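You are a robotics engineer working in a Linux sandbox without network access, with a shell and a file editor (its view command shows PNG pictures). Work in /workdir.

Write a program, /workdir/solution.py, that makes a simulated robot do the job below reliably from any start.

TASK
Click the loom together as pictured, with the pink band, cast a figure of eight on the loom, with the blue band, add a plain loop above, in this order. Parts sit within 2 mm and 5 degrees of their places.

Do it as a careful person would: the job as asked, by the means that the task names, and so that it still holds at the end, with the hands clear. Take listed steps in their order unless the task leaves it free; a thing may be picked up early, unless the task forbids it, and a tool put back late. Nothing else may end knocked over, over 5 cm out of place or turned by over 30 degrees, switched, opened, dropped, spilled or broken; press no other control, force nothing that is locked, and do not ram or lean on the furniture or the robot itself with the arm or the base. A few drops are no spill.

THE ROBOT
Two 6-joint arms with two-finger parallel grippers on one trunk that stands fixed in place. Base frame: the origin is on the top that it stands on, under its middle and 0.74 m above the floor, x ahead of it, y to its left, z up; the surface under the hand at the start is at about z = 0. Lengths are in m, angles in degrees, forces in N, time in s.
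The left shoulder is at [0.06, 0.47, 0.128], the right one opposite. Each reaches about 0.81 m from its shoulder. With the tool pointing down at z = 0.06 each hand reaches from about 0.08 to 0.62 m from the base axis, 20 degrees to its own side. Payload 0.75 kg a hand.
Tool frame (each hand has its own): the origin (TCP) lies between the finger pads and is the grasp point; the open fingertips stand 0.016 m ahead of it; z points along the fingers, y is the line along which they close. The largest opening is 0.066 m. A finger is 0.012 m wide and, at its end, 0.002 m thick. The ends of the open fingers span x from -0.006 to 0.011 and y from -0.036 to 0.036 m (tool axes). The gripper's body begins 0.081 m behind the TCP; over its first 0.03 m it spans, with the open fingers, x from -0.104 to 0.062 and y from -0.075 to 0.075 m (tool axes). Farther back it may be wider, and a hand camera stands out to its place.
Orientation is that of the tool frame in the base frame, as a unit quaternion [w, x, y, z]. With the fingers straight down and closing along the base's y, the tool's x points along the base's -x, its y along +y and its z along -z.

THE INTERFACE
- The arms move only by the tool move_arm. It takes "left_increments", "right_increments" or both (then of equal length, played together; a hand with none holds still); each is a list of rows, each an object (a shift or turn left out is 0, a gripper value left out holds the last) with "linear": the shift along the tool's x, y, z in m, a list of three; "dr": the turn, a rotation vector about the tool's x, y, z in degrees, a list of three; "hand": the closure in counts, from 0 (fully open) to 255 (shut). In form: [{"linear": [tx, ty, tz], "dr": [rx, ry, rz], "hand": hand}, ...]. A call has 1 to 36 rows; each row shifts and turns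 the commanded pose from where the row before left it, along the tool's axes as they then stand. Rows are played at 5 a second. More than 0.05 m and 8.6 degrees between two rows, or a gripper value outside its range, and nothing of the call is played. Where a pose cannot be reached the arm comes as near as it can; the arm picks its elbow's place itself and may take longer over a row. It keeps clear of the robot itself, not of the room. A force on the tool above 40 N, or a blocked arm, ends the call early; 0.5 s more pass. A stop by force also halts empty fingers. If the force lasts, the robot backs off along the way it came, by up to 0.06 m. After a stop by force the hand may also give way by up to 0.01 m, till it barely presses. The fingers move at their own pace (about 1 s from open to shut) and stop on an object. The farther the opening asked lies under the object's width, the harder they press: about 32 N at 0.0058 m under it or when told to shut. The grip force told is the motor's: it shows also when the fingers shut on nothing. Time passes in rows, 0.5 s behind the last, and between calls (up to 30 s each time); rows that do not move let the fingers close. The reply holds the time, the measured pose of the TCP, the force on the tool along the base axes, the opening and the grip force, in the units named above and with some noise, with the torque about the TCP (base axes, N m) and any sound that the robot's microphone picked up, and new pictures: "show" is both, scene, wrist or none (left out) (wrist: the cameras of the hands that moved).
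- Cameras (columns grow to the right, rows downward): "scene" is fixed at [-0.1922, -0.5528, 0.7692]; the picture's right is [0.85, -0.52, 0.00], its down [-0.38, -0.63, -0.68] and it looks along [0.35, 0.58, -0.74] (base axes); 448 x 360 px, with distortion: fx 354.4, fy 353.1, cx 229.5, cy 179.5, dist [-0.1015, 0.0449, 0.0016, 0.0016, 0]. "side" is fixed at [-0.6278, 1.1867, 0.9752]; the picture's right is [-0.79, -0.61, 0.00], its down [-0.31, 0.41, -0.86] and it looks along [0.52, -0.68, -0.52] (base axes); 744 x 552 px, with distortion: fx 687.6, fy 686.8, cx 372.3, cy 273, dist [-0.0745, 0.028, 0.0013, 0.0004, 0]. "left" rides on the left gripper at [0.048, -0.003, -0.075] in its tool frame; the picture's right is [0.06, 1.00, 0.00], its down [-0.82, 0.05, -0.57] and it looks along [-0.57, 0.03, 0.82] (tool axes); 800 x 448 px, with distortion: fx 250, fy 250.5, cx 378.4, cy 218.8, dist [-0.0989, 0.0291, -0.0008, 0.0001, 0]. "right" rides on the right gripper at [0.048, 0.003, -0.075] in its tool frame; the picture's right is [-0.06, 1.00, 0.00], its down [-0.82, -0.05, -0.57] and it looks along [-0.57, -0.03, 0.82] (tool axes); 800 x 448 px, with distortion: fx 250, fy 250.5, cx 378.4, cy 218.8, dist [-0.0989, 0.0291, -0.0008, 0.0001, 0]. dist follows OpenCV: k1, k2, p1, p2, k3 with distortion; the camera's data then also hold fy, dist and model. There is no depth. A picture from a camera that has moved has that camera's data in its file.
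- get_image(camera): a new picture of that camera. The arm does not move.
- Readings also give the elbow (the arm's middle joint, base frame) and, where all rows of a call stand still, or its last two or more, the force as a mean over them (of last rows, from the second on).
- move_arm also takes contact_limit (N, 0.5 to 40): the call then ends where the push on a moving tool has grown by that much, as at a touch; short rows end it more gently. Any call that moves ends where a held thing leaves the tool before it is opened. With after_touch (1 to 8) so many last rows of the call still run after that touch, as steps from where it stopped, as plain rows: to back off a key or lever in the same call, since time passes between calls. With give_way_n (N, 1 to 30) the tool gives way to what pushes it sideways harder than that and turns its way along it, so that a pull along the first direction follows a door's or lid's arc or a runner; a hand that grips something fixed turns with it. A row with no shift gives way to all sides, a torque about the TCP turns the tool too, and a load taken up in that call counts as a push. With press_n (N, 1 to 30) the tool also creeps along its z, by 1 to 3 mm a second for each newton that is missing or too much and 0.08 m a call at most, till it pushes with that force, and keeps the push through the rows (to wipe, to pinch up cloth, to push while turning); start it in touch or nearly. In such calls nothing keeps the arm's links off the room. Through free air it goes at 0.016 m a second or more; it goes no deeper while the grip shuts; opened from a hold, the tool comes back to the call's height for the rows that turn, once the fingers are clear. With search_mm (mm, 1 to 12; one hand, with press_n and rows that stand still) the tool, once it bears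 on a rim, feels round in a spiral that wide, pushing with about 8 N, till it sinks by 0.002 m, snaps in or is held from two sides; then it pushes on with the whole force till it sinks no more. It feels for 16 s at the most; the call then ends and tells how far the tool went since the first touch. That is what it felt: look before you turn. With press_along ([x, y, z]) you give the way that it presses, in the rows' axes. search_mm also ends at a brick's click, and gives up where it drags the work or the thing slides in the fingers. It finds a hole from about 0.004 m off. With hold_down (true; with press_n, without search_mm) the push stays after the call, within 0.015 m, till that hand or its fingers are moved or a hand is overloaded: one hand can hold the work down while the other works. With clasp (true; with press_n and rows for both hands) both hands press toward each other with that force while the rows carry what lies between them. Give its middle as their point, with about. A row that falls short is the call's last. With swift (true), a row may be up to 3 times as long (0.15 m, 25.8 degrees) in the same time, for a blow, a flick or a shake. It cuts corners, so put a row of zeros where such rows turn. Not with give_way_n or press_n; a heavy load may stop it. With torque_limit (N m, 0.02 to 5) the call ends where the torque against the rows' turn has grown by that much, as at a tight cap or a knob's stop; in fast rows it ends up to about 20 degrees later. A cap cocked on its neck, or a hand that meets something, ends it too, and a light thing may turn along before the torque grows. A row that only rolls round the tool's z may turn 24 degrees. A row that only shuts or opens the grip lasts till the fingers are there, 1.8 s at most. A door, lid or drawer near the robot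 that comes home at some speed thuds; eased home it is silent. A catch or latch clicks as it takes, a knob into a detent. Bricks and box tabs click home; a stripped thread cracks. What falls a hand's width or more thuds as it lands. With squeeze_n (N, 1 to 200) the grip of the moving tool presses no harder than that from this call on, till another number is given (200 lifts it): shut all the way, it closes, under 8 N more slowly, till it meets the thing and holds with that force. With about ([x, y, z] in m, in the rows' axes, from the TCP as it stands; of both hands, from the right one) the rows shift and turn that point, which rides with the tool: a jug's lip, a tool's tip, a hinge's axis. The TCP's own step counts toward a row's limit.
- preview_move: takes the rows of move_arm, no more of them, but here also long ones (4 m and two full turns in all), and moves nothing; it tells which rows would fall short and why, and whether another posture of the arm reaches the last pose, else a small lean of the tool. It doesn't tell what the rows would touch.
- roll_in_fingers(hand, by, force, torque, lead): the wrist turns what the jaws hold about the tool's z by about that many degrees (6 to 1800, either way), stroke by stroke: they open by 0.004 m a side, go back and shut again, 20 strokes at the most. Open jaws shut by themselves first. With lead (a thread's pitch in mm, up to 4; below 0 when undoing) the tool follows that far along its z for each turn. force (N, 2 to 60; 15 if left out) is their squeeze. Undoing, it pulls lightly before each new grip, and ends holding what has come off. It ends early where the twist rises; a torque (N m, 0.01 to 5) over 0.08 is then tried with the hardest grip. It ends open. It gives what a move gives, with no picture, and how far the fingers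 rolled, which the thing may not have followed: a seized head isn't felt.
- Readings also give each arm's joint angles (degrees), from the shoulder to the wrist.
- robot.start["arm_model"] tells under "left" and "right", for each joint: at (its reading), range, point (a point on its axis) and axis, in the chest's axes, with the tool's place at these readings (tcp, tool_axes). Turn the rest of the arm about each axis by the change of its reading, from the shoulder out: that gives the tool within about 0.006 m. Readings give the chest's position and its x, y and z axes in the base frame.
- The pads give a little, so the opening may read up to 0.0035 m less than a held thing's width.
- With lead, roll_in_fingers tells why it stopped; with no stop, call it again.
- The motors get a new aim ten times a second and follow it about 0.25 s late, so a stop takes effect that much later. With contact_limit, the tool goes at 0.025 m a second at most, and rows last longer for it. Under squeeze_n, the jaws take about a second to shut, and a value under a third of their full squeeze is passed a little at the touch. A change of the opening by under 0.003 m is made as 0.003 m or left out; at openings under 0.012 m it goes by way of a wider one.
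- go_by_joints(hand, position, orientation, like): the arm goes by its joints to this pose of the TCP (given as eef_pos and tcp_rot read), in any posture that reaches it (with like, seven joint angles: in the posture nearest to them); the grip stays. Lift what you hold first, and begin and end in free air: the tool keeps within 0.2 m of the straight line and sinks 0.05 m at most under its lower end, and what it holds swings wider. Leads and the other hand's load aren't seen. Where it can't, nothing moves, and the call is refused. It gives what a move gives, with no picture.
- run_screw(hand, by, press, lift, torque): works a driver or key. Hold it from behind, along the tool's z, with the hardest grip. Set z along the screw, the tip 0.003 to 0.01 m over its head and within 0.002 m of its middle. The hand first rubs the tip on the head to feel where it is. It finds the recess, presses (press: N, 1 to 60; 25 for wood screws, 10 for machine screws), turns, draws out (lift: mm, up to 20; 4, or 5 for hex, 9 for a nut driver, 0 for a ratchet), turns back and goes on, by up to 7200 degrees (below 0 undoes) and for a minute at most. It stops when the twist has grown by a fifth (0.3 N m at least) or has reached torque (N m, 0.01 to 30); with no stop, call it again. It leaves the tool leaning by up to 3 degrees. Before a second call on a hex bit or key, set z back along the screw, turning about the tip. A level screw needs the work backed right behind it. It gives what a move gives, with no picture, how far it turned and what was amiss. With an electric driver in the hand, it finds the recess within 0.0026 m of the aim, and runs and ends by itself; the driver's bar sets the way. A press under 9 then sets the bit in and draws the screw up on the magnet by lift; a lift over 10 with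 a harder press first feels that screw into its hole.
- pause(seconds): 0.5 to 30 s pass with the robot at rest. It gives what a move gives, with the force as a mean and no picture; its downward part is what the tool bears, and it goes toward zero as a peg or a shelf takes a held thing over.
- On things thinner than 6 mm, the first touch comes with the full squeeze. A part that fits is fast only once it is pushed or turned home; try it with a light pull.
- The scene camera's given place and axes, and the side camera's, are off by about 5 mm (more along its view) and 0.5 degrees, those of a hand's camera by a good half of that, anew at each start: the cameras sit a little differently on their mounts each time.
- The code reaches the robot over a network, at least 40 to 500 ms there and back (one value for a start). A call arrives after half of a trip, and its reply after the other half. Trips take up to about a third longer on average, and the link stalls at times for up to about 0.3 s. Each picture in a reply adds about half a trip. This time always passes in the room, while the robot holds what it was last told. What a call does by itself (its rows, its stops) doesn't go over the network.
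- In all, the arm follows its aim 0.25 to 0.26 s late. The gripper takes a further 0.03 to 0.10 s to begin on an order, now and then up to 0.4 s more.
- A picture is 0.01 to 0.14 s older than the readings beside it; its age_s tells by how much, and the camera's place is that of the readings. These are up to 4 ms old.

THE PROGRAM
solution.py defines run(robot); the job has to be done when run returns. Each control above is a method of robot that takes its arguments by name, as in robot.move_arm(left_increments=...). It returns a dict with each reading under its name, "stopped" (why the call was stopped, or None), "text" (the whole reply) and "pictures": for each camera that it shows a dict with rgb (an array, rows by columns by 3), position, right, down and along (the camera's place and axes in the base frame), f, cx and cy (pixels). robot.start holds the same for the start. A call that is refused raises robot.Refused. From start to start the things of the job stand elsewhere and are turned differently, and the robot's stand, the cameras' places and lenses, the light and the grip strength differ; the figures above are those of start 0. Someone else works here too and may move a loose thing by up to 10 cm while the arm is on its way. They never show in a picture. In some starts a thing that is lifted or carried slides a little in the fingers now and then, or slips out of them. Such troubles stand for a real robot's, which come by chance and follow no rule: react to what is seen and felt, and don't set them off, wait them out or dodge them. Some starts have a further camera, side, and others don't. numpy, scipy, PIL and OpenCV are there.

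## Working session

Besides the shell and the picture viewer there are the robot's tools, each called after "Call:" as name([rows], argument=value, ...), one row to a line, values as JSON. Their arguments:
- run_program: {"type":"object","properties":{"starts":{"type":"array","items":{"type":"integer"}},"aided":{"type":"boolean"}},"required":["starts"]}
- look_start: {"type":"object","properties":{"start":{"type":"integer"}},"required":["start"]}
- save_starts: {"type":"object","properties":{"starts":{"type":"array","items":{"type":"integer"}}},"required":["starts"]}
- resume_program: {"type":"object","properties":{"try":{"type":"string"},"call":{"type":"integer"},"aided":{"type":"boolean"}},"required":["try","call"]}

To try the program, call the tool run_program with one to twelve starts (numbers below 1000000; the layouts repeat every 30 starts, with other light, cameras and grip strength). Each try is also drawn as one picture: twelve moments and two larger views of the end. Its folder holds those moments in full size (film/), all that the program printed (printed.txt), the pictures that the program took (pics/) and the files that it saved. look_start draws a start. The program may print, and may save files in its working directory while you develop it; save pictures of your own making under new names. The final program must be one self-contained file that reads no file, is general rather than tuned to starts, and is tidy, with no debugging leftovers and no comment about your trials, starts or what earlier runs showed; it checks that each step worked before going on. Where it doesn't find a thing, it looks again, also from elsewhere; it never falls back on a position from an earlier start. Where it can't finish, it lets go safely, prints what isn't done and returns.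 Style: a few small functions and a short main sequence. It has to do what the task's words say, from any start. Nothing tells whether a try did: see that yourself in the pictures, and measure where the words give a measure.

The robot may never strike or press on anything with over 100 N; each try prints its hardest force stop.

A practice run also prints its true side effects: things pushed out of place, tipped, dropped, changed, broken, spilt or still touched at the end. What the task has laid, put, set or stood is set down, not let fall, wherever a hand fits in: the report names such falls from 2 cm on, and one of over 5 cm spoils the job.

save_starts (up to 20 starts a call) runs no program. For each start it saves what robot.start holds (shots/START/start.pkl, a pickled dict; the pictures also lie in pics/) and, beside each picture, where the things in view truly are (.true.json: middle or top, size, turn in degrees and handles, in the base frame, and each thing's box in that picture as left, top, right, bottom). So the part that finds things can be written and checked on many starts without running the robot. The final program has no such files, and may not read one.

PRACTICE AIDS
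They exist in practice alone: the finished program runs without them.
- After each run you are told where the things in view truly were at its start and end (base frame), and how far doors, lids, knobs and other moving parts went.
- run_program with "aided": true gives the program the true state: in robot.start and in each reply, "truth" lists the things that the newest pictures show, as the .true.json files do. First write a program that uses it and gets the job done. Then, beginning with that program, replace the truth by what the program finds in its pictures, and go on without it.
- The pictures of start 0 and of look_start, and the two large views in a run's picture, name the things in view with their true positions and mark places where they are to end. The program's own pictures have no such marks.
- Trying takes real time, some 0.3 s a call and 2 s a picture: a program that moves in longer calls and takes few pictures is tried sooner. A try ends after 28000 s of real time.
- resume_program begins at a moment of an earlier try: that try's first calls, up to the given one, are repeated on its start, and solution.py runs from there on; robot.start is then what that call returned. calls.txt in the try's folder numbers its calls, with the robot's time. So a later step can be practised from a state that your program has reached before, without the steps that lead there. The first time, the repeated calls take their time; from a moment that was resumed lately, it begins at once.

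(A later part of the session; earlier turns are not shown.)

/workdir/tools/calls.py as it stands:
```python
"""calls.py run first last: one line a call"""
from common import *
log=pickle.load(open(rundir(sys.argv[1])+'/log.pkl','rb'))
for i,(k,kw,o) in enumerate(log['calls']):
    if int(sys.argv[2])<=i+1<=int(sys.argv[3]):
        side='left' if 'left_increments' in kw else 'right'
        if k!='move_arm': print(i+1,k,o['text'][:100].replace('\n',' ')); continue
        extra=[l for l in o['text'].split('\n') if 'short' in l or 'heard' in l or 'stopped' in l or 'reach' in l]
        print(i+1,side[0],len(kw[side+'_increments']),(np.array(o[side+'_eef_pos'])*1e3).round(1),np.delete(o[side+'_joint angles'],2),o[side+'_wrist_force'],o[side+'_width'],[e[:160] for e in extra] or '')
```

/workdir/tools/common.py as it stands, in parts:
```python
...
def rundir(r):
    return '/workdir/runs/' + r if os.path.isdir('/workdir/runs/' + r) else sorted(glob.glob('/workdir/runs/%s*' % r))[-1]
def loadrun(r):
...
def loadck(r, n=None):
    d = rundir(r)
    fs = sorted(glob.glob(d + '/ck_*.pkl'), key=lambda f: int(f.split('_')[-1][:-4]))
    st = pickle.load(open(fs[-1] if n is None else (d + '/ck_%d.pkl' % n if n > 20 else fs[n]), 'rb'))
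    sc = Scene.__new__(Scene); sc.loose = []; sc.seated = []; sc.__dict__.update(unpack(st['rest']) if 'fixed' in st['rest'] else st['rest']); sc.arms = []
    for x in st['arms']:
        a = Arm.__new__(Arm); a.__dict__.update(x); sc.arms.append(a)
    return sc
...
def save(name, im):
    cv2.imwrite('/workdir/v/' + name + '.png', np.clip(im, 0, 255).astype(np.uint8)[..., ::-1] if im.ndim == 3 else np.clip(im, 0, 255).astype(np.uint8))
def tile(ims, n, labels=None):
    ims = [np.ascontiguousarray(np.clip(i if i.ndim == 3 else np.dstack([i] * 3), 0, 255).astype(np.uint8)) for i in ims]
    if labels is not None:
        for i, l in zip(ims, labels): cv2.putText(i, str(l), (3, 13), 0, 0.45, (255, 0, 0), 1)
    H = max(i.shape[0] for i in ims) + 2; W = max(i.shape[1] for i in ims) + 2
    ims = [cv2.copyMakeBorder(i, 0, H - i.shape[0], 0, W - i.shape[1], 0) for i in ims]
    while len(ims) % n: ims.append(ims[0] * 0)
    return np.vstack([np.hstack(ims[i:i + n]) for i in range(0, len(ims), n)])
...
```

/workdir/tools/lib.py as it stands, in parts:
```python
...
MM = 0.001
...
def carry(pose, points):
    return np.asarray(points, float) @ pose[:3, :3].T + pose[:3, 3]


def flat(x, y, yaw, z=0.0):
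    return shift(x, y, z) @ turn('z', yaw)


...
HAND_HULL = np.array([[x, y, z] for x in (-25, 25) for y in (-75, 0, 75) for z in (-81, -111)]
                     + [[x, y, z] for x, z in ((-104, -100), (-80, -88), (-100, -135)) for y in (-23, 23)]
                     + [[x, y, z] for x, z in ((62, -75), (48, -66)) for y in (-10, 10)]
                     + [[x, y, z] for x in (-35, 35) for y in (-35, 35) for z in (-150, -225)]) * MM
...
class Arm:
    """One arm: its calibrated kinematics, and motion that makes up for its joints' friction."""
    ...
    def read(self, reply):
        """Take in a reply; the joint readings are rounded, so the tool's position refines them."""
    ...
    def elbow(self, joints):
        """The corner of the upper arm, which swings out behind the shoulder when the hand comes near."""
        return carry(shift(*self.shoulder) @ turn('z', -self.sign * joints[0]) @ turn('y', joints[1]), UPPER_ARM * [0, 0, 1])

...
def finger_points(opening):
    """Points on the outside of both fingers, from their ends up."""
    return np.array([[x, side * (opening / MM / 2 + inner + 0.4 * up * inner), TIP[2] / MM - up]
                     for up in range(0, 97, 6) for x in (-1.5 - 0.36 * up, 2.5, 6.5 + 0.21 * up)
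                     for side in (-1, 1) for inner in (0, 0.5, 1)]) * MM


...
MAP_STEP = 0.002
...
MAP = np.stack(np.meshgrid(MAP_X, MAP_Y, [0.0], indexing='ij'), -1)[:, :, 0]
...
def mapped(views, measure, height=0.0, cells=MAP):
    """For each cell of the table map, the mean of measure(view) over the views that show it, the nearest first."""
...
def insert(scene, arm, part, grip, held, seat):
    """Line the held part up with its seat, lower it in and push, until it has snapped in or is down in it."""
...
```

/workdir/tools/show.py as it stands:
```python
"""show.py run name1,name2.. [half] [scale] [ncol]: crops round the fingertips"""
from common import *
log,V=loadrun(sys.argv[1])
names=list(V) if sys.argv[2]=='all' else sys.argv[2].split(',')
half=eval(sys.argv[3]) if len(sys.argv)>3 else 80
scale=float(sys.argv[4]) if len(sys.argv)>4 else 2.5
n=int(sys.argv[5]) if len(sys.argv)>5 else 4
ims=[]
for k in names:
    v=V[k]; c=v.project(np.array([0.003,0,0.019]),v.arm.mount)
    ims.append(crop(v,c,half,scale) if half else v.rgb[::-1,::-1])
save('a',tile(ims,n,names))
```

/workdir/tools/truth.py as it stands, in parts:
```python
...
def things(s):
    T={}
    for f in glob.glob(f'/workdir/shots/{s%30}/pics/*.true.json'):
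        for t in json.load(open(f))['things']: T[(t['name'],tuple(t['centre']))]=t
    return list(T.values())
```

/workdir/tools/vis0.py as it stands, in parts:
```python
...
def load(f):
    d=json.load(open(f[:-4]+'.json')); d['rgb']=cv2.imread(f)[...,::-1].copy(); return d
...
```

```bash
cd /workdir; cat > tools/t63.py <<'E'
from common import *
log=pickle.load(open(rundir(sys.argv[1])+'/log.pkl','rb'))
T=log['trace']
n=0
for i,t in enumerate(T):
    if t[0]=='travel' and int(sys.argv[2])<=t[1]<=int(sys.argv[3]):
        print(t)
        u=T[i+1]
        if u[0] in('left','right'):
            print(' start',u[1],'\n want ',u[2],'\n got  ',u[3],'\n sense',u[4],'slack',u[6],u[7])
E
python tools/t63.py 041_start4 575 645; grep -n -B2 -A3 "left arm did not" runs/041_start3/dbg.txt | cut -c1-200; grep -n "TROUBLE" runs/041_start4/dbg.txt | cut -c1-150
```

```text
('travel', 581, [201, 192, 186, 181, 179, 179, 181, 185, 164, 150, 139, 139, 138, 150, 120, 105, 94, 83, 60, 47, 42, 48, 46, 39], 240)
 start [ -3.11 -28.93 114.7    5.49  92.92  -4.6 ] 
 want  [84.65 42.14 71.21  5.07 18.57 -4.27] 
 got   [84.5  42.86 73.34  3.6  18.03 -3.4 ] 
 sense [ 1.  1. -1. -1. -1.  1.] slack [0.18 0.87 0.23 0.18 0.15 0.1 ] [-0.5 -4.3  1.5]
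('travel', 586, [51, 53, 45, 51, 63, 91, 97, 107, 119, 151, 154, 152, 151, 158, 177, 184, 180, 178, 178, 179, 183, 189, 197, 201], 240)
 start [84.4  40.57 71.91  3.7  21.41 -3.4 ] 
 want  [ -1.32 -28.33 114.31   3.7   92.8   -2.71] 
 got   [ -4.5  -27.83 114.86   6.1   92.2   -5.8 ] 
 sense [-1. -1.  1.  0.  1.  1.] slack [0.18 0.97 0.3  0.08 0.17 0.1 ] [3.1 0.7 1.9]
('travel', 589, [220, 212, 205, 199, 193, 189, 186, 184, 180, 174, 168, 162, 156, 149, 143, 130, 98, 90, 87, 82, 85, 79, 82, 83, 27], 238)
 start [ -2.69 -29.34 115.26   2.01  93.71  -4.  ] 
 want  [ 79.3    9.69 106.15  10.33  45.75 152.34] 
 got   [ 78.82  10.99 105.53  10.01  46.22 152.3 ] 
 sense [ 1.  1. -1.  1. -1.  1.] slack [0.11 0.92 0.44 0.06 0.19 0.13] [0.1 2.5 0.6]
('travel', 594, [46, 79, 82, 86, 90, 93, 96, 99, 101, 104, 106, 108, 110, 112, 113, 115, 116, 117, 117, 109, 102, 95, 88, 81, 75, 68, 62, 56, 51, 45, 40, 35, 31, 19], 143)
 start [ 78.83  11.03 105.44  10.11  46.25 152.3 ] 
 want  [ 60.48 -46.61 149.31  19.22  67.83 -66.52] 
 got   [ 59.6  -48.23 149.63  19.81  67.99 -67.4 ] 
 sense [-1. -1.  1.  1.  1. -1.] slack [0.11 0.92 0.44 0.06 0.19 0.13] [ 0.5 -2.3  0.4]
('travel', 598, [26, 29, 32, 34, 38, 41, 44, 48, 52, 56, 60, 64, 69, 73, 72, 69, 67, 64, 61, 58, 55, 53, 50, 47, 44, 41, 38, 35, 33, 30, 27, 24, 21, 19], 126)
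 start [ 59.61 -48.29 149.7   19.81  67.99 -67.4 ] 
 want  [ 82.5   -6.21 140.69  13.69  26.96 150.52] 
 got   [ 82.87  -5.08 140.84  13.99  26.84 150.2 ] 
 sense [ 1.  1. -1. -1. -1.  1.] slack [0.11 0.92 0.44 0.06 0.19 0.13] [-0.1  3.9  0.7]
('travel', 603, [24, 40, 40, 40, 40, 40, 40, 40, 40, 40, 40, 40, 40, 40, 41, 41, 41, 41, 41, 42, 42, 42, 43, 43, 44, 44, 45, 45, 46, 40, 39], 67)
 start [ 82.88  -5.07 140.78  13.99  26.81 150.2 ] 
 want  [ 50.7  -35.99 156.93  14.88  42.3  -39.78] 
 got   [ 50.94 -36.53 156.82  15.23  42.55 -39.3 ] 
 sense [-1. -1.  1.  1.  1. -1.] slack [0.11 0.92 0.44 0.06 0.19 0.13] [ 1.4 -2.5 -0.6]
('travel', 639, [45, 56, 67, 78, 90, 102, 114, 127, 142, 155, 170, 183, 203, 215, 220], 240)
 start [ 50.93 -36.54 156.84  15.22  42.6  -39.3 ] 
 want  [ -0.63 -28.49 114.56   0.56  93.89  -2.01] 
 got   [ -1.06 -27.64 114.96   1.04  93.71  -2.7 ] 
 sense [-1.  1. -1. -1.  1.  1.] slack [0.11 0.92 0.44 0.06 0.19 0.13] [-2.1 -0.3 -2.6]
('travel', 641, [204, 196, 190, 186, 184, 185, 188, 167, 143, 118, 104, 98, 94, 98, 110, 146, 131, 119, 118, 96, 86, 80, 73, 60, 46, 39], 239)
 start [ -4.5  -27.83 114.86   6.1   92.2   -5.8 ] 
 want  [87.72 56.54 43.49  0.38 31.95  1.89] 
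 got   [87.76 57.96 43.49  0.19 32.8   2.  ] 
 sense [ 1.  1. -1. -1. -1.  1.] slack [0.18 0.97 0.3  0.08 0.17 0.1 ] [-0.2 -8.3  0.6]
104- search [array([ 0. , -0.2])]
105- search [array([0., 0.])]
106:AGAIN the left arm did not get where it should
107- search [array([ 0.29, -0.13])]
108- search [array([ 0.2, -0.2])]
109- search [array([ 0.4, -0.2])]
27:TROUBLE 216 the left arm was stopped (stopped in row 3 (left hand): the held thing left the tool; the commanded pose is now the measured one) 0.0 [
127:TROUBLE 582 the right arm did not get where it should 0.0338 [112.29 186.7   31.61] 
134:TROUBLE 642 the right arm did not get where it should 0.0338 [ 83.07 251.52  33.97] 
141:TROUBLE 701 the right arm did not get where it should 0.0338 [ 85.61 250.86  30.54] 
148:TROUBLE 760 the right arm did not get where it should 0.0338 [ 87.64 245.77  24.33] 
155:TROUBLE 819 the right arm did not get where it should 0.0338 [ 84.52 252.56  28.05] 
162:TROUBLE 877 the right arm did not get where it should 0.0338 [ 86.83 250.66  31.25] 
169:TROUBLE 935 the right arm did not get where it should 0.0338 [ 84.97 251.84  27.6 ] 
176:TROUBLE 993 the right arm did not get where it should 0.0338 [ 87.51 248.91  31.02] 
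183:TROUBLE 1051 the right arm did not get where it should 0.0338 [ 83.64 248.53  28.35] 
190:TROUBLE 1109 the right arm did not get where it should 0.0338 [ 84.7  249.39  30.43] 
197:TROUBLE 1167 the right arm did not get where it should 0.0338 [ 86.39 250.8   31.63] 
204:TROUBLE 1225 the right arm did not get where it should 0.0338 [ 81.19 251.35  28.06] 
211:TROUBLE 1284 the right arm did not get where it should 0.0338 [ 87.87 252.17  27.  ] 
218:TROUBLE 1342 the right arm did not get where it should 0.0338 [ 85.58 251.68  27.92] 
225:TROUBLE 1400 the right arm did not get where it should 0.0338 [ 88.77 255.22  28.26] 
```

```bash
cd /workdir; python tools/show.py 041_start3 r61,r62,r95,r96 0 1 2; cat tools/truth.py | head -30; python - <<'E'
import json,glob
for s in (3,5,17):
    for f in sorted(glob.glob('/workdir/shots/%d/pics/*scene.true.json'%s)+glob.glob('/workdir/shots/%d/pics/*side.true.json'%s)):
        d=json.load(open(f)); d=d if isinstance(d,list) else d.get('things',d)
        print(s,f[-16:],[(t['name'][:5],[round(1e3*x) for x in t.get('middle',t.get('top'))],t.get('turn'),t.get('size') if 'chart' in t['name'] or 'leaf' in t['name'] else '') for t in d if t['name'][:4] in('cros','cast','leaf')])
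E
```

```text
import json,glob
def things(s):
    T={}
    for f in glob.glob(f'/workdir/shots/{s%30}/pics/*.true.json'):
        for t in json.load(open(f))['things']: T[(t['name'],tuple(t['centre']))]=t
    return list(T.values())Traceback (most recent call last):
  File "<stdin>", line 5, in <module>
TypeError: 'NoneType' object is not iterable
```

View /workdir/v/a.png

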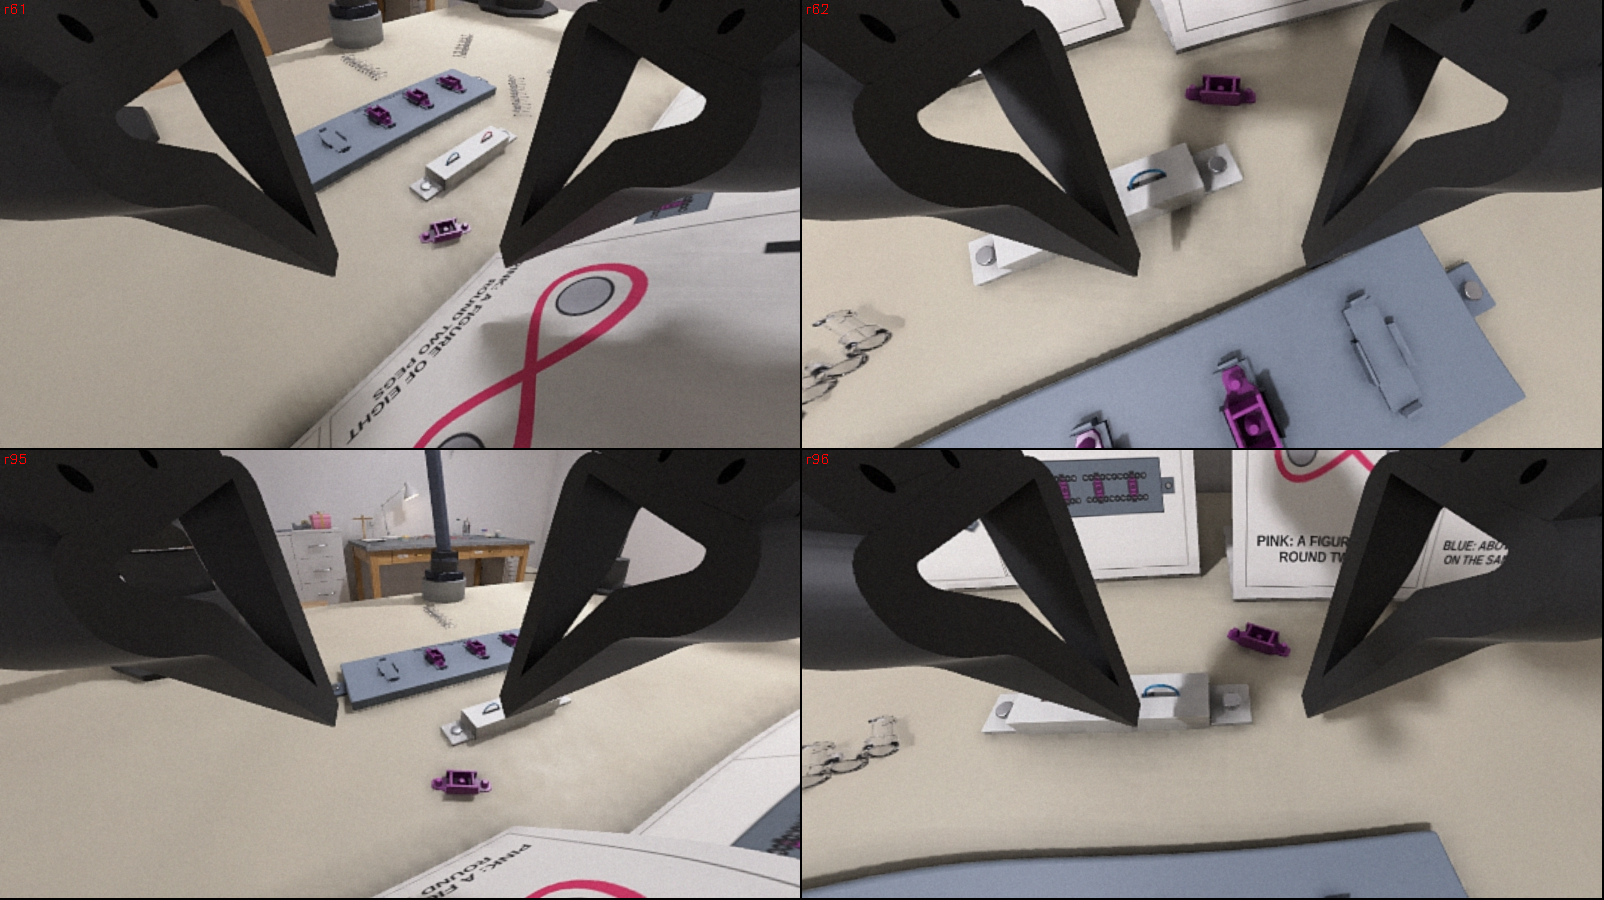

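```bash
cd /workdir; grep -H "left the tool" runs/*/dbg.txt | grep -v TROUBLE | cut -c1-130; grep -H "slipped\|shifted" runs/*/dbg.txt | grep TROUBLE | cut -c1-150; cat runs/041_start17/printed.txt | cut -c1-160; grep -v "push\|landed\|tweak\|ck \|heard\|search" runs/041_start17/dbg.txt | cut -c1-170 | sed -n '1,200p' | awk 'NR>14' | head -70
```

```text
runs/036_start2/dbg.txt:   [call 269 t=430.5] stopped in row 24 (left hand): the held thing left the tool; the commanded pose is n
runs/036_start2/dbg.txt:stopped in row 24 (left hand): the held thing left the tool; the commanded pose is now the measured one
runs/036_start3/dbg.txt:   [call 167 t=386.2] stopped in row 5 (right hand): the held thing left the tool; the commanded pose is n
runs/036_start3/dbg.txt:stopped in row 5 (right hand): the held thing left the tool; the commanded pose is now the measured one
runs/037_start2/dbg.txt:   [call 359 t=542.1] stopped in row 6 (left hand): the held thing left the tool; the commanded pose is no
runs/037_start2/dbg.txt:stopped in row 6 (left hand): the held thing left the tool; the commanded pose is now the measured one
runs/037_start3/dbg.txt:   [call 281 t=578.8] stopped in row 5 (right hand): the held thing left the tool; the commanded pose is n
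runs/037_start3/dbg.txt:stopped in row 5 (right hand): the held thing left the tool; the commanded pose is now the measured one
runs/041_start17/dbg.txt:   [call 1116 t=2361.4] stopped in row 4 (right hand): the held thing left the tool; the commanded pose i
runs/041_start17/dbg.txt:stopped in row 4 (right hand): the held thing left the tool; the commanded pose is now the measured one
runs/041_start17/dbg.txt:AGAIN the right arm was stopped (stopped in row 4 (right hand): the held thing left the tool; the command
runs/041_start4/dbg.txt:   [call 216 t=447.1] stopped in row 3 (left hand): the held thing left the tool; the commanded pose is no
runs/041_start4/dbg.txt:stopped in row 3 (left hand): the held thing left the tool; the commanded pose is now the measured one
runs/041_start4/dbg.txt:AGAIN the left arm was stopped (stopped in row 3 (left hand): the held thing left the tool; the commanded 
runs/037_start1/dbg.txt:TROUBLE 554 a peg bar has shifted in the fingers 0.0077 [ 218.22 -186.53   43.44] 
TROUBLE 525 a cross piece was missed w=0.0500
TROUBLE 805 a cross piece was missed w=0.0502
TROUBLE 1116 the right arm was stopped (stopped in row 4 (right hand): the held thing left the tool; the commanded pose is now the measured one) w=0.0000
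Stopped, as no cross piece was within reach. Not done: cross piece 4, peg bar 1, peg bar 2, peg bar 3, peg bar 4, the pink figure of eight, the blue loop.
cpu 130 calls 1919 t 4276
  hint [274.  40.] 168 (array([275.62,  39.22,   4.12]), 169, array([ 0.  ,  1.  , -0.03]))
  recognise ['l42'] [[0.33], [0.14], [0.21], [0.1], [0.11]] [0.04]
  hint [132. 282.] 32 (array([133.02, 282.02,   4.08]), 32, array([ 0.  ,  1.  , -0.03]))
  recognise ['l43', 'l44'] [[0.12, 0.39], [0.08, 0.31], [0.07, 0.31], [0.12, 0.24], [0.12, 0.2]] [0.1, -0.07]
  hint [300. 152.] 80 (array([302.51, 149.95,   4.  ]), -102, array([ 0.  , -1.  , -0.03]))
found [('c', array([ 196.88, -378.88,    4.33])), ('c', array([72.99, 83.29,  4.28])), ('p', array([-113.42,   87.07,    4.1 ])), ('p', array([275.62,  39.22,   4.12])), 
cross piece 1 left [72.99 83.29] -> [136.36   9.32] 180.0 tilt 0.0 J3 109.0 444
  located l45 208 [ 0.52 -1.22 -0.01 -0.   -0.   -0.28]
  down 3 [-0.55 -0.54  0.57] [ 0.32 -0.   -0.33] [-1.   0.4  1.7]
  gripped 0.0128 [ 1.29 -0.97 -0.72  0.51 -0.23 -0.33] [ 0.31 -0.33 -0.01]
  in hand l46 108 [ 0.21 -0.07 -0.27  0.17 -0.48  0.22] 0.0128
  seated True l47 227 [ 0.09 -0.2   0.04  0.29 -1.07  0.13]
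cross piece 2 right [ 196.88 -378.88] -> [ 208. -124.] -90.0 tilt 0.0 J3 154.0 512
  located r44 160 [ 0.35  0.53 -0.01 -0.    0.    0.16]
  down 2 [-0.18 -1.45 -0.99] [ 0.19  0.24 -0.13] [-0.9 -1.3  1.6]
  gripped 0.042 [ 0.38 -1.32  0.74  0.2   0.07 -0.13] [-0.21 -0.23  0.05]
TROUBLE 525 a cross piece was missed 0.05 [ 198.76 -378.38   46.14] 
  recognise ['r47', 'r48'] 0.0208 []
  hint [ 219.83 -255.19] -140 None
  recognise ['r49', 'r50'] 0.003 [0.82 0.69 0.7  0.61]
  hint [ 196.84 -376.08] 124 (array([ 198.5 , -379.93,    4.32]), 129, array([-0., -0.,  1.]))
  recognise ['r53', 'r54'] 0.0978 []
  hint [ 116.35 -329.04] -165 None
AGAIN a cross piece was missed
cross piece 2 right [ 198.51 -379.93] -> [ 208. -124.] -90.0 tilt 0.0 J3 154.0 790
  located r72 126 [ 0.1   0.31 -0.01 -0.   -0.    0.14]
  down 4 [-0.5  -0.64 -0.45] [0.21 0.01 0.59] [-0.3 -0.4  1.5]
  gripped 0.0422 [ 0.92 -0.19  0.47  0.21  0.03  0.59] [ 0.14  0.26 -0.09]
TROUBLE 805 a cross piece was missed 0.0502 [ 197.6  -381.14   44.82] 
  recognise ['r75', 'r76'] 0.0205 []
  hint [ 219.84 -255.32] -140 None
  recognise ['r77', 'r78'] 0.0026 [0.81 0.69 0.71 0.6 ]
  hint [ 197.   -376.07] 124 (array([ 198.71, -380.01,    4.33]), 128, array([-0., -0.,  1.]))
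  recognise ['r81', 'r82'] 0.0995 []
  hint [ 116.27 -329.64] -163 None
AGAIN a cross piece was missed
cross piece 2 right [ 198.71 -380.01] -> [ 208. -124.] -90.0 tilt 0.0 J3 154.0 1069
  located r100 153 [ 0.21  0.26 -0.01 -0.    0.    0.6 ]
  down 3 [ 0.24 -0.04  0.19] [0.28 0.   0.15] [-0.6 -1.3  1.6]
  gripped 0.0377 [-1.66 -0.73 -1.2   0.26 -0.42  0.13] [0.45 0.43 1.01]
  in hand r101 191 [ 0.2  -2.09 -1.54  2.51  1.2   4.2 ] 0.0376
  put [-0.11 -0.37  1.47 -1.29 -0.15 -0.04] [-1.8 -3.7  6.4]
cross piece 1 right [ 207.84 -123.64] -> [136.34 -50.68] -0.0 tilt 0.0 J3 112.0 1098
  located r102 216 [-0.98  0.34 -0.   -0.    0.    0.3 ]
  down 4 [-0.51 -0.42 -1.19] [ 0.49 -1.04 -0.07] [-1.6 -2.3 -0.4]
  gripped 0.0128 [-0.42 -0.42  1.1   0.48 -1.03 -0.07] [-0.47 -0.48  0.22]
   [call 1116 t=2361.4] stopped in row 4 (right hand): the held thing left the tool; the commanded pose is now the measured one []
TROUBLE 1116 the right arm was stopped (stopped in row 4 (right hand): the held thing left the tool; the commanded pose is now the measured one) 0.0 [139.63 -49.42  47.81
right joints allow a turn about the tool's z of: [90.0, -250.0]
chest position: [0.0, 0.0, 0.1279]
chest axes: [[1.0, 0.0, 0.0], [0.0, 1.0, 0.0], [0.0, 0.0, 1.0]]
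stopped in row 4 (right hand): the held thing left the tool; the commanded pose is now the measured one
  recognise ['r105', 'r106'] 0.1826 []
  hint [ 218.55 -256.97] -141 None
  recognise ['r107', 'r108'] 0.0038 [0.89 0.77 0.77 0.6 ]
  hint [136.24 -64.37] 178 (array([136.3 , -52.12,  19.38]), -179, array([ 0.01, -0.01,  1.  ]))
  recognise ['r109', 'r110'] 1 []
  hint [136.23 -36.73] 179 None
  recognise ['r111', 'r112'] 0.0096 [0.85 0.73 0.7  0.74]
  hint [ 114.23 -323.34] 91 (array([ 115.35, -327.  ,    4.26]), -163, array([0., 0., 1.]))
AGAIN the right arm was stopped (stopped in row 4 (right hand): the held thing left the tool; the commanded pose is now the measured one)
cross piece 1 right [136.24 -52.1 ] -> [136.34 -50.68] -0.0 tilt 1.0 J3 98.0 1372
  located r132 222 [-0.65 -1.72  1.4   0.07  3.88 -1.62]
  down 2 [-0.5   0.6  -0.24] [-0.34 -0.18  0.17] [-0.8 -2.4 -0.3]
  gripped 0.0128 [-1.08 -0.18  0.89 -0.53 -0.19  0.39] [ 0.   -0.8   0.11]
  in hand r133 123 [ 0.2   0.14 -1.57 -0.66 -1.23 -0.68] 0.0128
  seated True r134 223 [-0.68  0.06  1.27 -0.21  0.64 -0.3 ]
cross piece 1 right [ 115.35 -327.  ] -> [ 136.32 -110.68] -0.0 tilt 0.0 J3 156.0 1409
  located r135 229 [-0.3   0.77 -0.   -0.    0.    0.49]
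  down 3 [0.65 0.26 0.24] [ 0.2   0.25 -0.25] [-0.8 -1.   1.4]
```

```bash
cd /workdir; for r in runs/041_* runs/037_*; do awk -v r=$(basename $r) '/^peg bar/{h=$0} /^cross/{h=""} /located|across/{if(h!="") print r, substr(h,9,9), substr(h,index(h,"tilt"),20), $0}' $r/dbg.txt; done | grep -v "tilt 0.0\|tilt 1.0" | cut -c1-250
```

```text
041_start4 2 left [2 tilt 42.0 J3 112.0 4   located l32 0.087 None
041_start4 2 left [2 tilt 42.0 J3 112.0 4   across [('l33', np.float64(0.25)), ('l34', np.float64(0.195))] [array([-0.53,  0.  ,  0.67,  0.  , -0.58, -0.01]), array([-0.04,  0.  ,  3.03, -0.01, -1.06,  0.  ])]
041_start8 2 left [2 tilt 47.0 J3 133.0 5   located l40 0.329 [-0.4   0.    2.57  0.    0.1  -0.  ]
041_start8 2 right [ tilt 47.0 J3 68.0 69   located r67 0.34 [-0.23 -0.01  4.91 -0.    0.08 -0.01]
041_start8 2 left [2 tilt 42.0 J3 89.0 78   located l42 0.071 None
041_start8 2 left [2 tilt 42.0 J3 89.0 78   across [('l43', np.float64(0.219)), ('l44', np.float64(0.253))] [array([ 0.59, -0.01,  3.52,  0.  , -0.88,  0.01]), array([-0.16, -0.  , -0.09, -0.01, -0.01,  0.  ])]
041_start8 2 right [ tilt 47.0 J3 121.0 9   located r78 0.405 [ 0.46 -0.01 -0.71  0.    1.07  0.  ]
037_start1 2 right [ tilt 47.0   located r27 0.23396622415591617 [ 1.04  0.   -0.9   0.   -1.82  0.  ]
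037_start1 2 left [3 tilt 42.0   located l15 0.15646899364021183 [-0.31 -0.   -0.23 -0.   -1.34  0.  ]
037_start1 2 left [3 tilt 42.0   located l17 0.17309353720896803 [-0.91  0.   -0.46  0.   -1.6   0.  ]
037_start1 2 left [1 tilt 47.0   located l19 0.2531252251430637 [0.68 0.   0.65 0.   1.42 0.  ]
037_start2 2 left [1 tilt 47.0   located l18 0.2416072259689378 [ 2.44  0.   -1.76 -0.   -1.77  0.  ]
037_start2 2 left [2 tilt 42.0   located l24 0.1186126993754717 [-0.1   0.   -2.9   0.    1.14  0.  ]
037_start2 2 left [2 tilt 42.0   located l31 0.11836121799762911 [ 0.7  -0.   -0.42  0.   -2.01  0.  ]
037_start2 2 left [3 tilt 42.0   located l36 0.05065093701508161 None
037_start2 2 left [3 tilt 42.0   located l43 0.08031467473277665 [-2.52  0.    0.16 -0.   -0.57 -0.  ]
037_start2 2 left [1 tilt 42.0   located l50 0.10898345965806666 [-0.02 -0.   -1.2   0.    0.45 -0.  ]
037_start2 2 right [ tilt 42.0   located r45 0.06035215498005919 [-1.1   0.    0.82  0.   -2.04  0.01]
037_start3 2 right [ tilt 42.0   located r29 0.10140688590017821 [-1.54  0.    1.64  0.    1.11  0.  ]
037_start3 2 right [ tilt 47.0   located r34 0.22321959567256988 [ 1.14  0.    0.43  0.   -2.13  0.  ]
037_start3 2 left [3 tilt 42.0   located l21 0.1499787910052649 [-0.13 -0.    1.29 -0.   -0.29 -0.  ]
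037_start3 2 left [3 tilt 47.0   located l23 0.010039747983675046 None
037_start3 2 left [1 tilt 42.0   located l30 0.014207642531854803 None
037_start3 2 left [1 tilt 42.0   located l37 0.04574534040881084 None
037_start3 2 left [1 tilt 42.0   located l44 0.042881033143493674 None
037_start3 2 left [1 tilt 42.0   located l51 0.046092432428639585 None
037_start3 2 left [1 tilt 42.0   located l58 0.03235655072812249 None
037_start3 2 left [1 tilt 42.0   located l65 0.02923670406745338 None
037_start3 2 left [1 tilt 42.0   located l72 0.039340098711246774 None
037_start4 2 left [2 tilt 47.0   located l18 0.2206038319279966 [ 0.11  0.   -0.15  0.    0.65  0.  ]
037_start4 2 left [1 tilt 42.0   located l23 0.11194797002919454 [ 1.88  0.   -0.03 -0.01  0.52  0.  ]
037_start4 2 left [2 tilt 42.0   located l30 0.1096645058024861 [-0.93  0.   -0.9   0.   -0.67  0.  ]
037_start4 2 left [1 tilt 42.0   located l37 0.10708023008365553 [-1.05  0.   -1.27  0.   -0.79  0.  ]
037_start5 2 left [3 tilt 47.0   located l18 0.24924944173520325 [ 2.03 -0.   -0.22 -0.    0.51 -0.  ]
037_start5 2 left [2 tilt 42.0   located l27 0.11097629957413446 [-0.76  0.    3.13  0.   -1.57  0.  ]
037_start5 2 left [2 tilt 47.0   located l29 0.2786096454079543 [ 0.26 -0.    0.41  0.   -0.86  0.  ]
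037_start5 2 left [  tilt 42.0   located l34 0.08446950259579755 [-0.47  0.    1.23 -0.   -3.46  0.  ]
```

```bash
cd /workdir; cat > tools/moves.py <<'E'
"""moves.py run: when did things (not the parts) move, from the truth series"""
from common import *
for r in sys.argv[1:]:
    f=rundir(r)+'/log.pkl'
    if not os.path.exists(f): continue
    log=pickle.load(open(f,'rb')); last={}
    for n,T in log['truth']:
        for t in T:
            if t['name'] in('cross piece','peg bar') or 'band' in t['name']: continue
            c=np.array(t['centre'])*1e3
            if t['name'] in last and norm(c-last[t['name']][1])>1.5: print(r,t['name'],last[t['name']][0],n,last[t['name']][1],c)
            last[t['name']]=(n,c)
E
python tools/moves.py 041_start8 041_start4 041_start3 041_start17; python tools/t49.py 2>&1 | tail -2; head -c 1500 tools/t49.py
```

```text
041_start8 cast-on chart 284 289 [ 449. -350.   89.] [ 451. -355.   89.]
041_start8 cast-on chart 289 290 [ 451. -355.   89.] [ 453. -362.   89.]
        ~~~~~~~~^^^
IndexError: list index out of range
"""replay the commanded way of a call: t49.py run call"""
from common import *
r,n=sys.argv[1],int(sys.argv[2])
log=pickle.load(open(rundir(r)+'/log.pkl','rb')); sc=loadck(r); sc.map_parts()
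k,kw,o=log['calls'][n-1]; side='left' if 'left_increments' in kw else 'right'; a=sc.arms[side=='right']
prev=[c for c in log['calls'][:n-1] if c[0]=='move_arm'][-1][2]; a.read(prev); cmd=a.forward(a.joints)
for i,row in enumerate(kw[side+'_increments']):
    cmd=cmd@nudge(np.r_[np.array(row.get('linear',[0,0,0]))/MM,row.get('dr',[0,0,0])]); q=a.backward(cmd); P=a.pose_at(q)
    pts=carry(P,HAND_HULL); c=pts[:,2]-sc.height_at(pts)
    print(i+1,q.round(),(P[:3,3]/MM).round(),'tilt %.0f'%np.degrees(np.arccos(-P[2,2])),'clear %.0f'%(c.min()/MM),HAND_HULL[c.argmin()]/MM)
a.read(o); print('after',a.joints.round(),a.pose[:3,3]/MM,a.force); print(o['text'][:600])
```

```bash
cd /workdir; python tools/calls.py 041_start8 279 290 | cut -c1-150; python tools/t49.py 041_start8 283 | cut -c1-120 | awk 'NR%3==0' | head -14;  python tools/t49.py 041_start8 288 | cut -c1-120 | awk 'NR%3==0'| head -14; python - <<'E'
import sys; sys.path.insert(0,'/workdir/tools')
from truth import things
for s in (8,3,0,5):
    print(s,[(t['name'],t['centre'],t.get('size'),t.get('yaw',t.get('turn'))) for t in things(s) if t['name'][:4] in('cast','leaf')])
from common import *
log,V=loadrun('041_start8'); print([(k,v.call) for k,v in V.items() if 270<v.call<300])
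E
```

```text
279 preview_move every row is in reach
280 r 27 [   0.6 -761.1   81.7] [-108.1  -14.5  137.9   15.7   39.3  145.2] [0.8, 1.9, 0.0] 0.066 
281 r 1 [   0.4 -761.4   81.9] [-108.2  -14.5  137.8   15.7   39.3  145.2] [0.4, 1.3, 0.5] 0.066 
282 preview_move every row is in reach
283 preview_move every row is in reach
284 r 36 [ 187.6 -322.5   96.2] [ 29.8 -19.6 139.1  19.9  71.4  84.1] [2.3, 1.4, -1.3] 0.066 
285 r 29 [ -73.  -459.3  150.3] [136.3 -24.8 139.   25.2  97.9  35.5] [-2.1, 2.4, -1.0] 0.066 
286 r 1 [ -72.7 -459.5  150.3] [136.3 -24.8 139.   25.2  98.   35.5] [-1.2, 2.4, -0.1] 0.066 
287 preview_move every row is in reach
288 preview_move every row is in reach
289 r 36 [ 438.1 -484.9  172.4] [  1.7  -0.4 101.9  -7.9  71.1 -91.4] [-4.5, 0.1, -0.5] 0.066 
290 r 13 [ 401.4 -758.2   75.4] [ -34.2   14.4  103.3  -17.6   49.8 -121.3] [0.8, 0.5, 1.9] 0.066 
3 [ 76. -21. 138.  23.  83.  64.] [  26. -309.  119.] tilt 29 clear 145 [-104.   23. -100.]
6 [136. -25. 138.  25.  98.  35.] [ -66. -459.  151.] tilt 40 clear 107 [-25.   0. -81.]
9 [136. -25. 139.  25.  98.  35.] [ -65. -460.  150.] tilt 40 clear 106 [-25.   0. -81.]
12 [136. -24. 139.  25.  98.  35.] [ -66. -459.  148.] tilt 41 clear 102 [-25.   0. -81.]
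3 [136. -26. 135.  26. 103.  38.] [ -67. -460.  170.] tilt 41 clear 125 [-25.   0. -81.]
6 [ 94. -20. 124.  13.  91.  -1.] [   6. -285.  168.] tilt 20 clear 222 [-25. -75. -81.]
9 [ 29.  -9. 108.  -3.  75. -63.] [ 348. -324.  184.] tilt 6 clear 181 [ 25. -75. -81.]
12 [ -35.    7.   92.  -14.   66. -127.] [ 398. -760.  184.] tilt 20 clear 220 [-25. -75. -81.]
15 [ -35.   11.  101.  -16.   53. -123.] [ 400. -762.  110.] tilt 20 clear 142 [-25. -75. -81.]
18 [ -35.   12.  104.  -17.   49. -122.] [ 398. -759.   89.] tilt 20 clear 125 [-25. -75. -81.]
21 [ -35.   12.  104.  -17.   49. -122.] [ 397. -759.   88.] tilt 20 clear 124 [-25. -75. -81.]
24 [ -35.   13.  104.  -17.   49. -122.] [ 396. -758.   77.] tilt 19 clear 113 [-25. -75. -81.]
8 [('cast-on chart', [0.449, -0.35, 0.089], [0.3, 0.133, 0.179], -90.0)]
3 [('cast-on chart', [0.549, -0.35, 0.089], [0.3, 0.133, 0.179], -90.0), ('leaflet', [0.61, 0.037, 0.133], [0.42, 0.193, 0.265], -89.0)]
0 [('cast-on chart', [0.449, -0.25, 0.089], [0.3, 0.133, 0.179], -90.0), ('leaflet', [0.505, 0.191, 0.133], [0.42, 0.193, 0.265], -93.0)]
5 [('cast-on chart', [0.549, -0.2, 0.089], [0.3, 0.133, 0.179], -90.0), ('leaflet', [0.598, 0.263, 0.133], [0.42, 0.193, 0.265], -93.0)]
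[('r38', 271), ('r39', 277), ('r40', 281), ('r41', 286), ('r42', 291), ('r43', 296)]Traceback (most recent call last):
  File "/workdir/tools/t49.py", line 11, in <module>
    a.read(o); print('after',a.joints.round(),a.pose[:3,3]/MM,a.force); print(o['text'][:600])
    ~~~~~~^^^
  File "/workdir/tools/lib.py", line 478, in read
    joints = np.delete(reply[self.side + '_joint angles'], 2)
                       ~~~~~^^^^^^^^^^^^^^^^^^^^^^^^^^^^^
KeyError: 'right_joint angles'
Traceback (most recent call last):
  File "/workdir/tools/t49.py", line 11, in <module>
    a.read(o); print('after',a.joints.round(),a.pose[:3,3]/MM,a.force); print(o['text'][:600])
    ~~~~~~^^^
  File "/workdir/tools/lib.py", line 478, in read
    joints = np.delete(reply[self.side + '_joint angles'], 2)
                       ~~~~~^^^^^^^^^^^^^^^^^^^^^^^^^^^^^
KeyError: 'right_joint angles'
```

```bash
cd /workdir; cat > tools/hmap.py <<'E'
"""hmap.py runs..: the height maps with the true cards"""
from common import *
from truth import things
ims=[];L=[]
for r in sys.argv[1:]:
    if not glob.glob(rundir(r)+'/ck_*'): continue
    sc=loadck(r,0); im=np.dstack([np.clip(sc.fixed/0.27,0,1)*200+55*(sc.fixed>0),sc.table*90,0*sc.table]).astype(np.uint8)
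    for t in things(int(r.split('start')[1])):
        if t['name'][:4] in('cast','leaf'):
            P=carry(flat(*t['centre'][:2],t.get('yaw',t.get('turn'))),np.array([[a*t['size'][0]/2,b*t['size'][1]/2,0] for a,b in((1,1),(1,-1),(-1,-1),(-1,1))]))
            cv2.polylines(im,[np.int32((P[:,1::-1]-MAP[0,0,1::-1])/MAP_STEP)],True,(255,255,255),2)
    ims.append(cv2.resize(im[::-1,::-1],None,fx=0.5,fy=0.5,interpolation=cv2.INTER_AREA)); L.append('%s %s'%(r,np.round(sc.sides,2)))
save('a',tile(ims,3,L))
E
python tools/hmap.py 041_start{0,3,4,5,6,8,9,10,11,13,17,21} 037_start{1,2,7}
```

```text
(no output)
```

View /workdir/v/a.png

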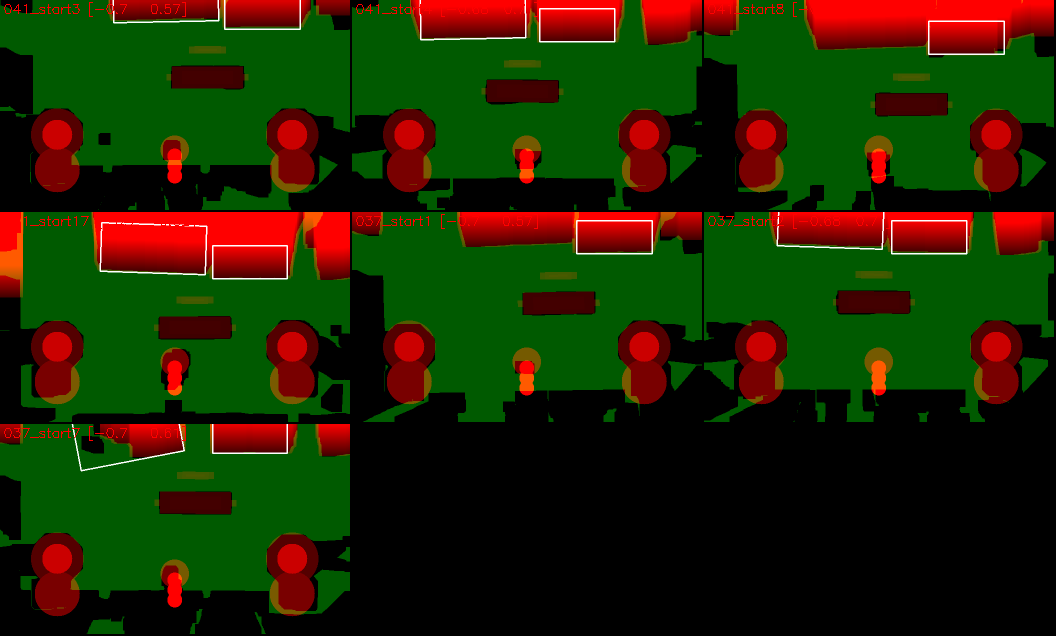

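```bash
cd /workdir; cat > tools/t64.py <<'E'
from common import *
from truth import things
for s in range(30):
    T=things(s); b=[t for t in T if t['name']=='loom board'][0]['centre']
    o='%2d b(%d,%d)'%(s,b[0]*1e3,b[1]*1e3)
    for t in T:
        if t['name'][:4] in('cast','leaf'):
            P=carry(flat(*t['centre'][:2],t.get('yaw',t.get('turn'))),np.array([[a*t['size'][0]/2,c*t['size'][1]/2,0] for a,c in((1,1),(1,-1),(-1,-1),(-1,1))]))
            o+=' %s foot %d y %d..%d'%(t['name'][:4],(P[:,0].min()-b[0])*1e3,P[:,1].min()*1e3,P[:,1].max()*1e3)
    p=np.array([t['centre'] for t in T if t['name'] in('cross piece','peg bar')])
    print(o,'| parts dx max %d y %d..%d'%((p[:,0].max()-b[0])*1e3,p[:,1].min()*1e3,p[:,1].max()*1e3),[(t['name'][:8],int(t['centre'][0]*1e3),int(t['centre'][1]*1e3),int(t['size'][2]*1e3)) for t in T if t['name'][:4] not in('cast','leaf','loom','cros','peg ','band','pink','blue')])
for r in sorted(glob.glob('/workdir/runs/041*')):
    if not os.path.exists(r+'/log.pkl'): continue
    log=pickle.load(open(r+'/log.pkl','rb')); 
    for i,(k,kw,o) in enumerate(log['calls']):
        if o.get('stopped') and 'left the tool' not in o['stopped']:
            side='left' if 'left_increments' in kw else 'right'; a=Arm.__new__(Arm); a.__dict__.update([v for v in log['views'] if v['name'][0]==side[0]][0]['arm']); a.read(o)
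            P=carry(a.pose,np.r_[HAND_HULL,finger_points(a.width)]); print(r[-10:],i+1,side,o['stopped'][:70],'hull y',round(P[:,1].min()*1e3),'x',round(P[:,0].max()*1e3),'elbow',a.elbow(a.joints)/MM,a.force)
E
python tools/t64.py | cut -c1-210
```

```text
 0 b(185,-30) cast foot 197 y -400..-100 leaf foot 212 y -23..405 | parts dx max 167 y -325..273 []
 1 b(235,-130) cast foot 197 y -500..-199 | parts dx max 96 y -509..180 [('notebook', 535, -690, 13)]
 2 b(235,20) cast foot 197 y -350..-50 leaf foot 216 y -20..406 | parts dx max 142 y -345..380 []
 3 b(285,-130) cast foot 197 y -500..-199 leaf foot 224 y -174..248 | parts dx max 156 y -315..182 []
 4 b(235,20) cast foot 197 y -350..-50 leaf foot 206 y 4..427 | parts dx max 152 y -275..340 []
 5 b(285,20) cast foot 197 y -350..-50 leaf foot 205 y 48..477 | parts dx max 146 y -202..353 []
 6 b(235,20) leaf foot 193 y 5..432 cast foot 197 y -350..-50 | parts dx max 173 y -335..329 []
 7 b(285,-80) cast foot 197 y -449..-150 leaf foot 128 y -37..411 | parts dx max 79 y -347..221 [('notebook', 585, -640, 13)]
 8 b(185,-130) cast foot 197 y -500..-199 | parts dx max 173 y -432..219 [('notebook', 485, -690, 13)]
 9 b(285,70) cast foot 197 y -300..0 leaf foot 166 y 76..511 | parts dx max 77 y -333..374 []
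10 b(285,70) cast foot 197 y -300..0 leaf foot 127 y 54..503 | parts dx max 125 y -291..334 []
11 b(185,-30) leaf foot 221 y -65..355 cast foot 197 y -400..-100 | parts dx max 102 y -406..324 [('notebook', 485, -590, 13)]
12 b(285,-30) leaf foot 199 y -5..423 cast foot 197 y -400..-100 | parts dx max 161 y -378..281 []
13 b(285,20) cast foot 197 y -350..-50 leaf foot 227 y 25..452 | parts dx max 157 y -351..351 []
14 b(235,-80) cast foot 197 y -449..-150 leaf foot 232 y -133..289 | parts dx max 181 y -390..275 []
15 b(185,20) cast foot 197 y -350..-50 leaf foot 189 y 47..482 | parts dx max 94 y -316..404 []
16 b(285,-30) leaf foot 167 y -60..366 cast foot 197 y -400..-100 | parts dx max 57 y -378..261 []
17 b(135,-80) leaf foot 214 y -127..299 cast foot 197 y -449..-150 | parts dx max 166 y -378..283 []
18 b(235,-80) leaf foot 187 y -83..343 cast foot 197 y -449..-150 | parts dx max 82 y -393..275 []
19 b(235,20) cast foot 197 y -350..-50 leaf foot 218 y 34..457 | parts dx max 134 y -312..376 [('notebook', 535, -540, 13)]
20 b(235,70) leaf foot 203 y 21..441 cast foot 197 y -300..0 | parts dx max 156 y -255..383 []
21 b(285,70) leaf foot 217 y 59..488 cast foot 197 y -300..0 | parts dx max 126 y -266..347 []
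22 b(235,-30) leaf foot 223 y -32..390 cast foot 197 y -400..-100 | parts dx max 152 y -447..244 []
23 b(235,-80) leaf foot 168 y -19..413 cast foot 197 y -449..-150 | parts dx max 104 y -286..241 []
24 b(185,-80) cast foot 197 y -449..-150 leaf foot 208 y -93..335 | parts dx max 109 y -361..193 [('notebook', 485, -640, 13)]
25 b(235,20) cast foot 197 y -350..-50 leaf foot 227 y -1..421 | parts dx max 185 y -214..266 []
26 b(285,70) cast foot 197 y -300..0 leaf foot 201 y 28..451 | parts dx max 117 y -238..360 []
27 b(235,20) leaf foot 193 y 5..440 cast foot 197 y -350..-50 | parts dx max 164 y -308..375 []
28 b(235,20) cast foot 197 y -350..-50 leaf foot 189 y -31..395 | parts dx max 115 y -227..271 []
29 b(235,20) leaf foot 194 y -22..404 cast foot 197 y -350..-50 | parts dx max 135 y -267..363 []
041_start0 253 right stopped in row 33 (right hand): the force on the tool passed its limit hull y -737 x 193 elbow [  15.89 -363.99  405.16] [ 0.6 -1.2 -0.1]
41_start10 305 right stopped in row 10 (right hand): the force on the tool passed its limit hull y -643 x 343 elbow [ -62.22 -408.48  394.98] [-0.3 -0.7 -0.4]
41_start11 300 right stopped in row 21 (right hand): the force on the tool passed its limit hull y -746 x 317 elbow [   3.06 -409.55  416.28] [-1.6  0.7 -1.1]
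041_start5 291 right stopped in row 16 (right hand): the force on the tool passed its limit hull y -697 x 279 elbow [ -25.01 -370.83  398.07] [-1.8  1.  -0.8]
041_start6 301 right stopped in row 19 (right hand): the arm was blocked (hand on something hull y -684 x 393 elbow [  24.11 -454.17  425.42] [-1.   0.5 -0.5]
041_start9 314 right stopped in row 11 (right hand): the force on the tool passed its limit hull y -648 x 341 elbow [ -56.73 -407.12  397.11] [0.  1.5 0.6]
```

```bash
cd /workdir; cat > tools/t65.py <<'E'
from common import *
ims=[];L=[]
for r in sys.argv[1:]:
    log,V=loadrun(r); vs=list(V.values())[:12]
    sc=loadck(r,0)
    cells=MAP[200:]
    rgb=np.dstack([mapped(vs,lambda v:v.rgb[...,c],0,cells) for c in range(3)])
    bare=mapped(vs,shows_table,0,cells)
    ims+=[rgb[::-1,::-1],bare[::-1,::-1]*255]; L+=[r,'']
    del V
save('a',tile(ims,2,L))
E
python tools/t65.py 037_start7 041_start8 041_start3 041_start17
```

```text
(no output)
```

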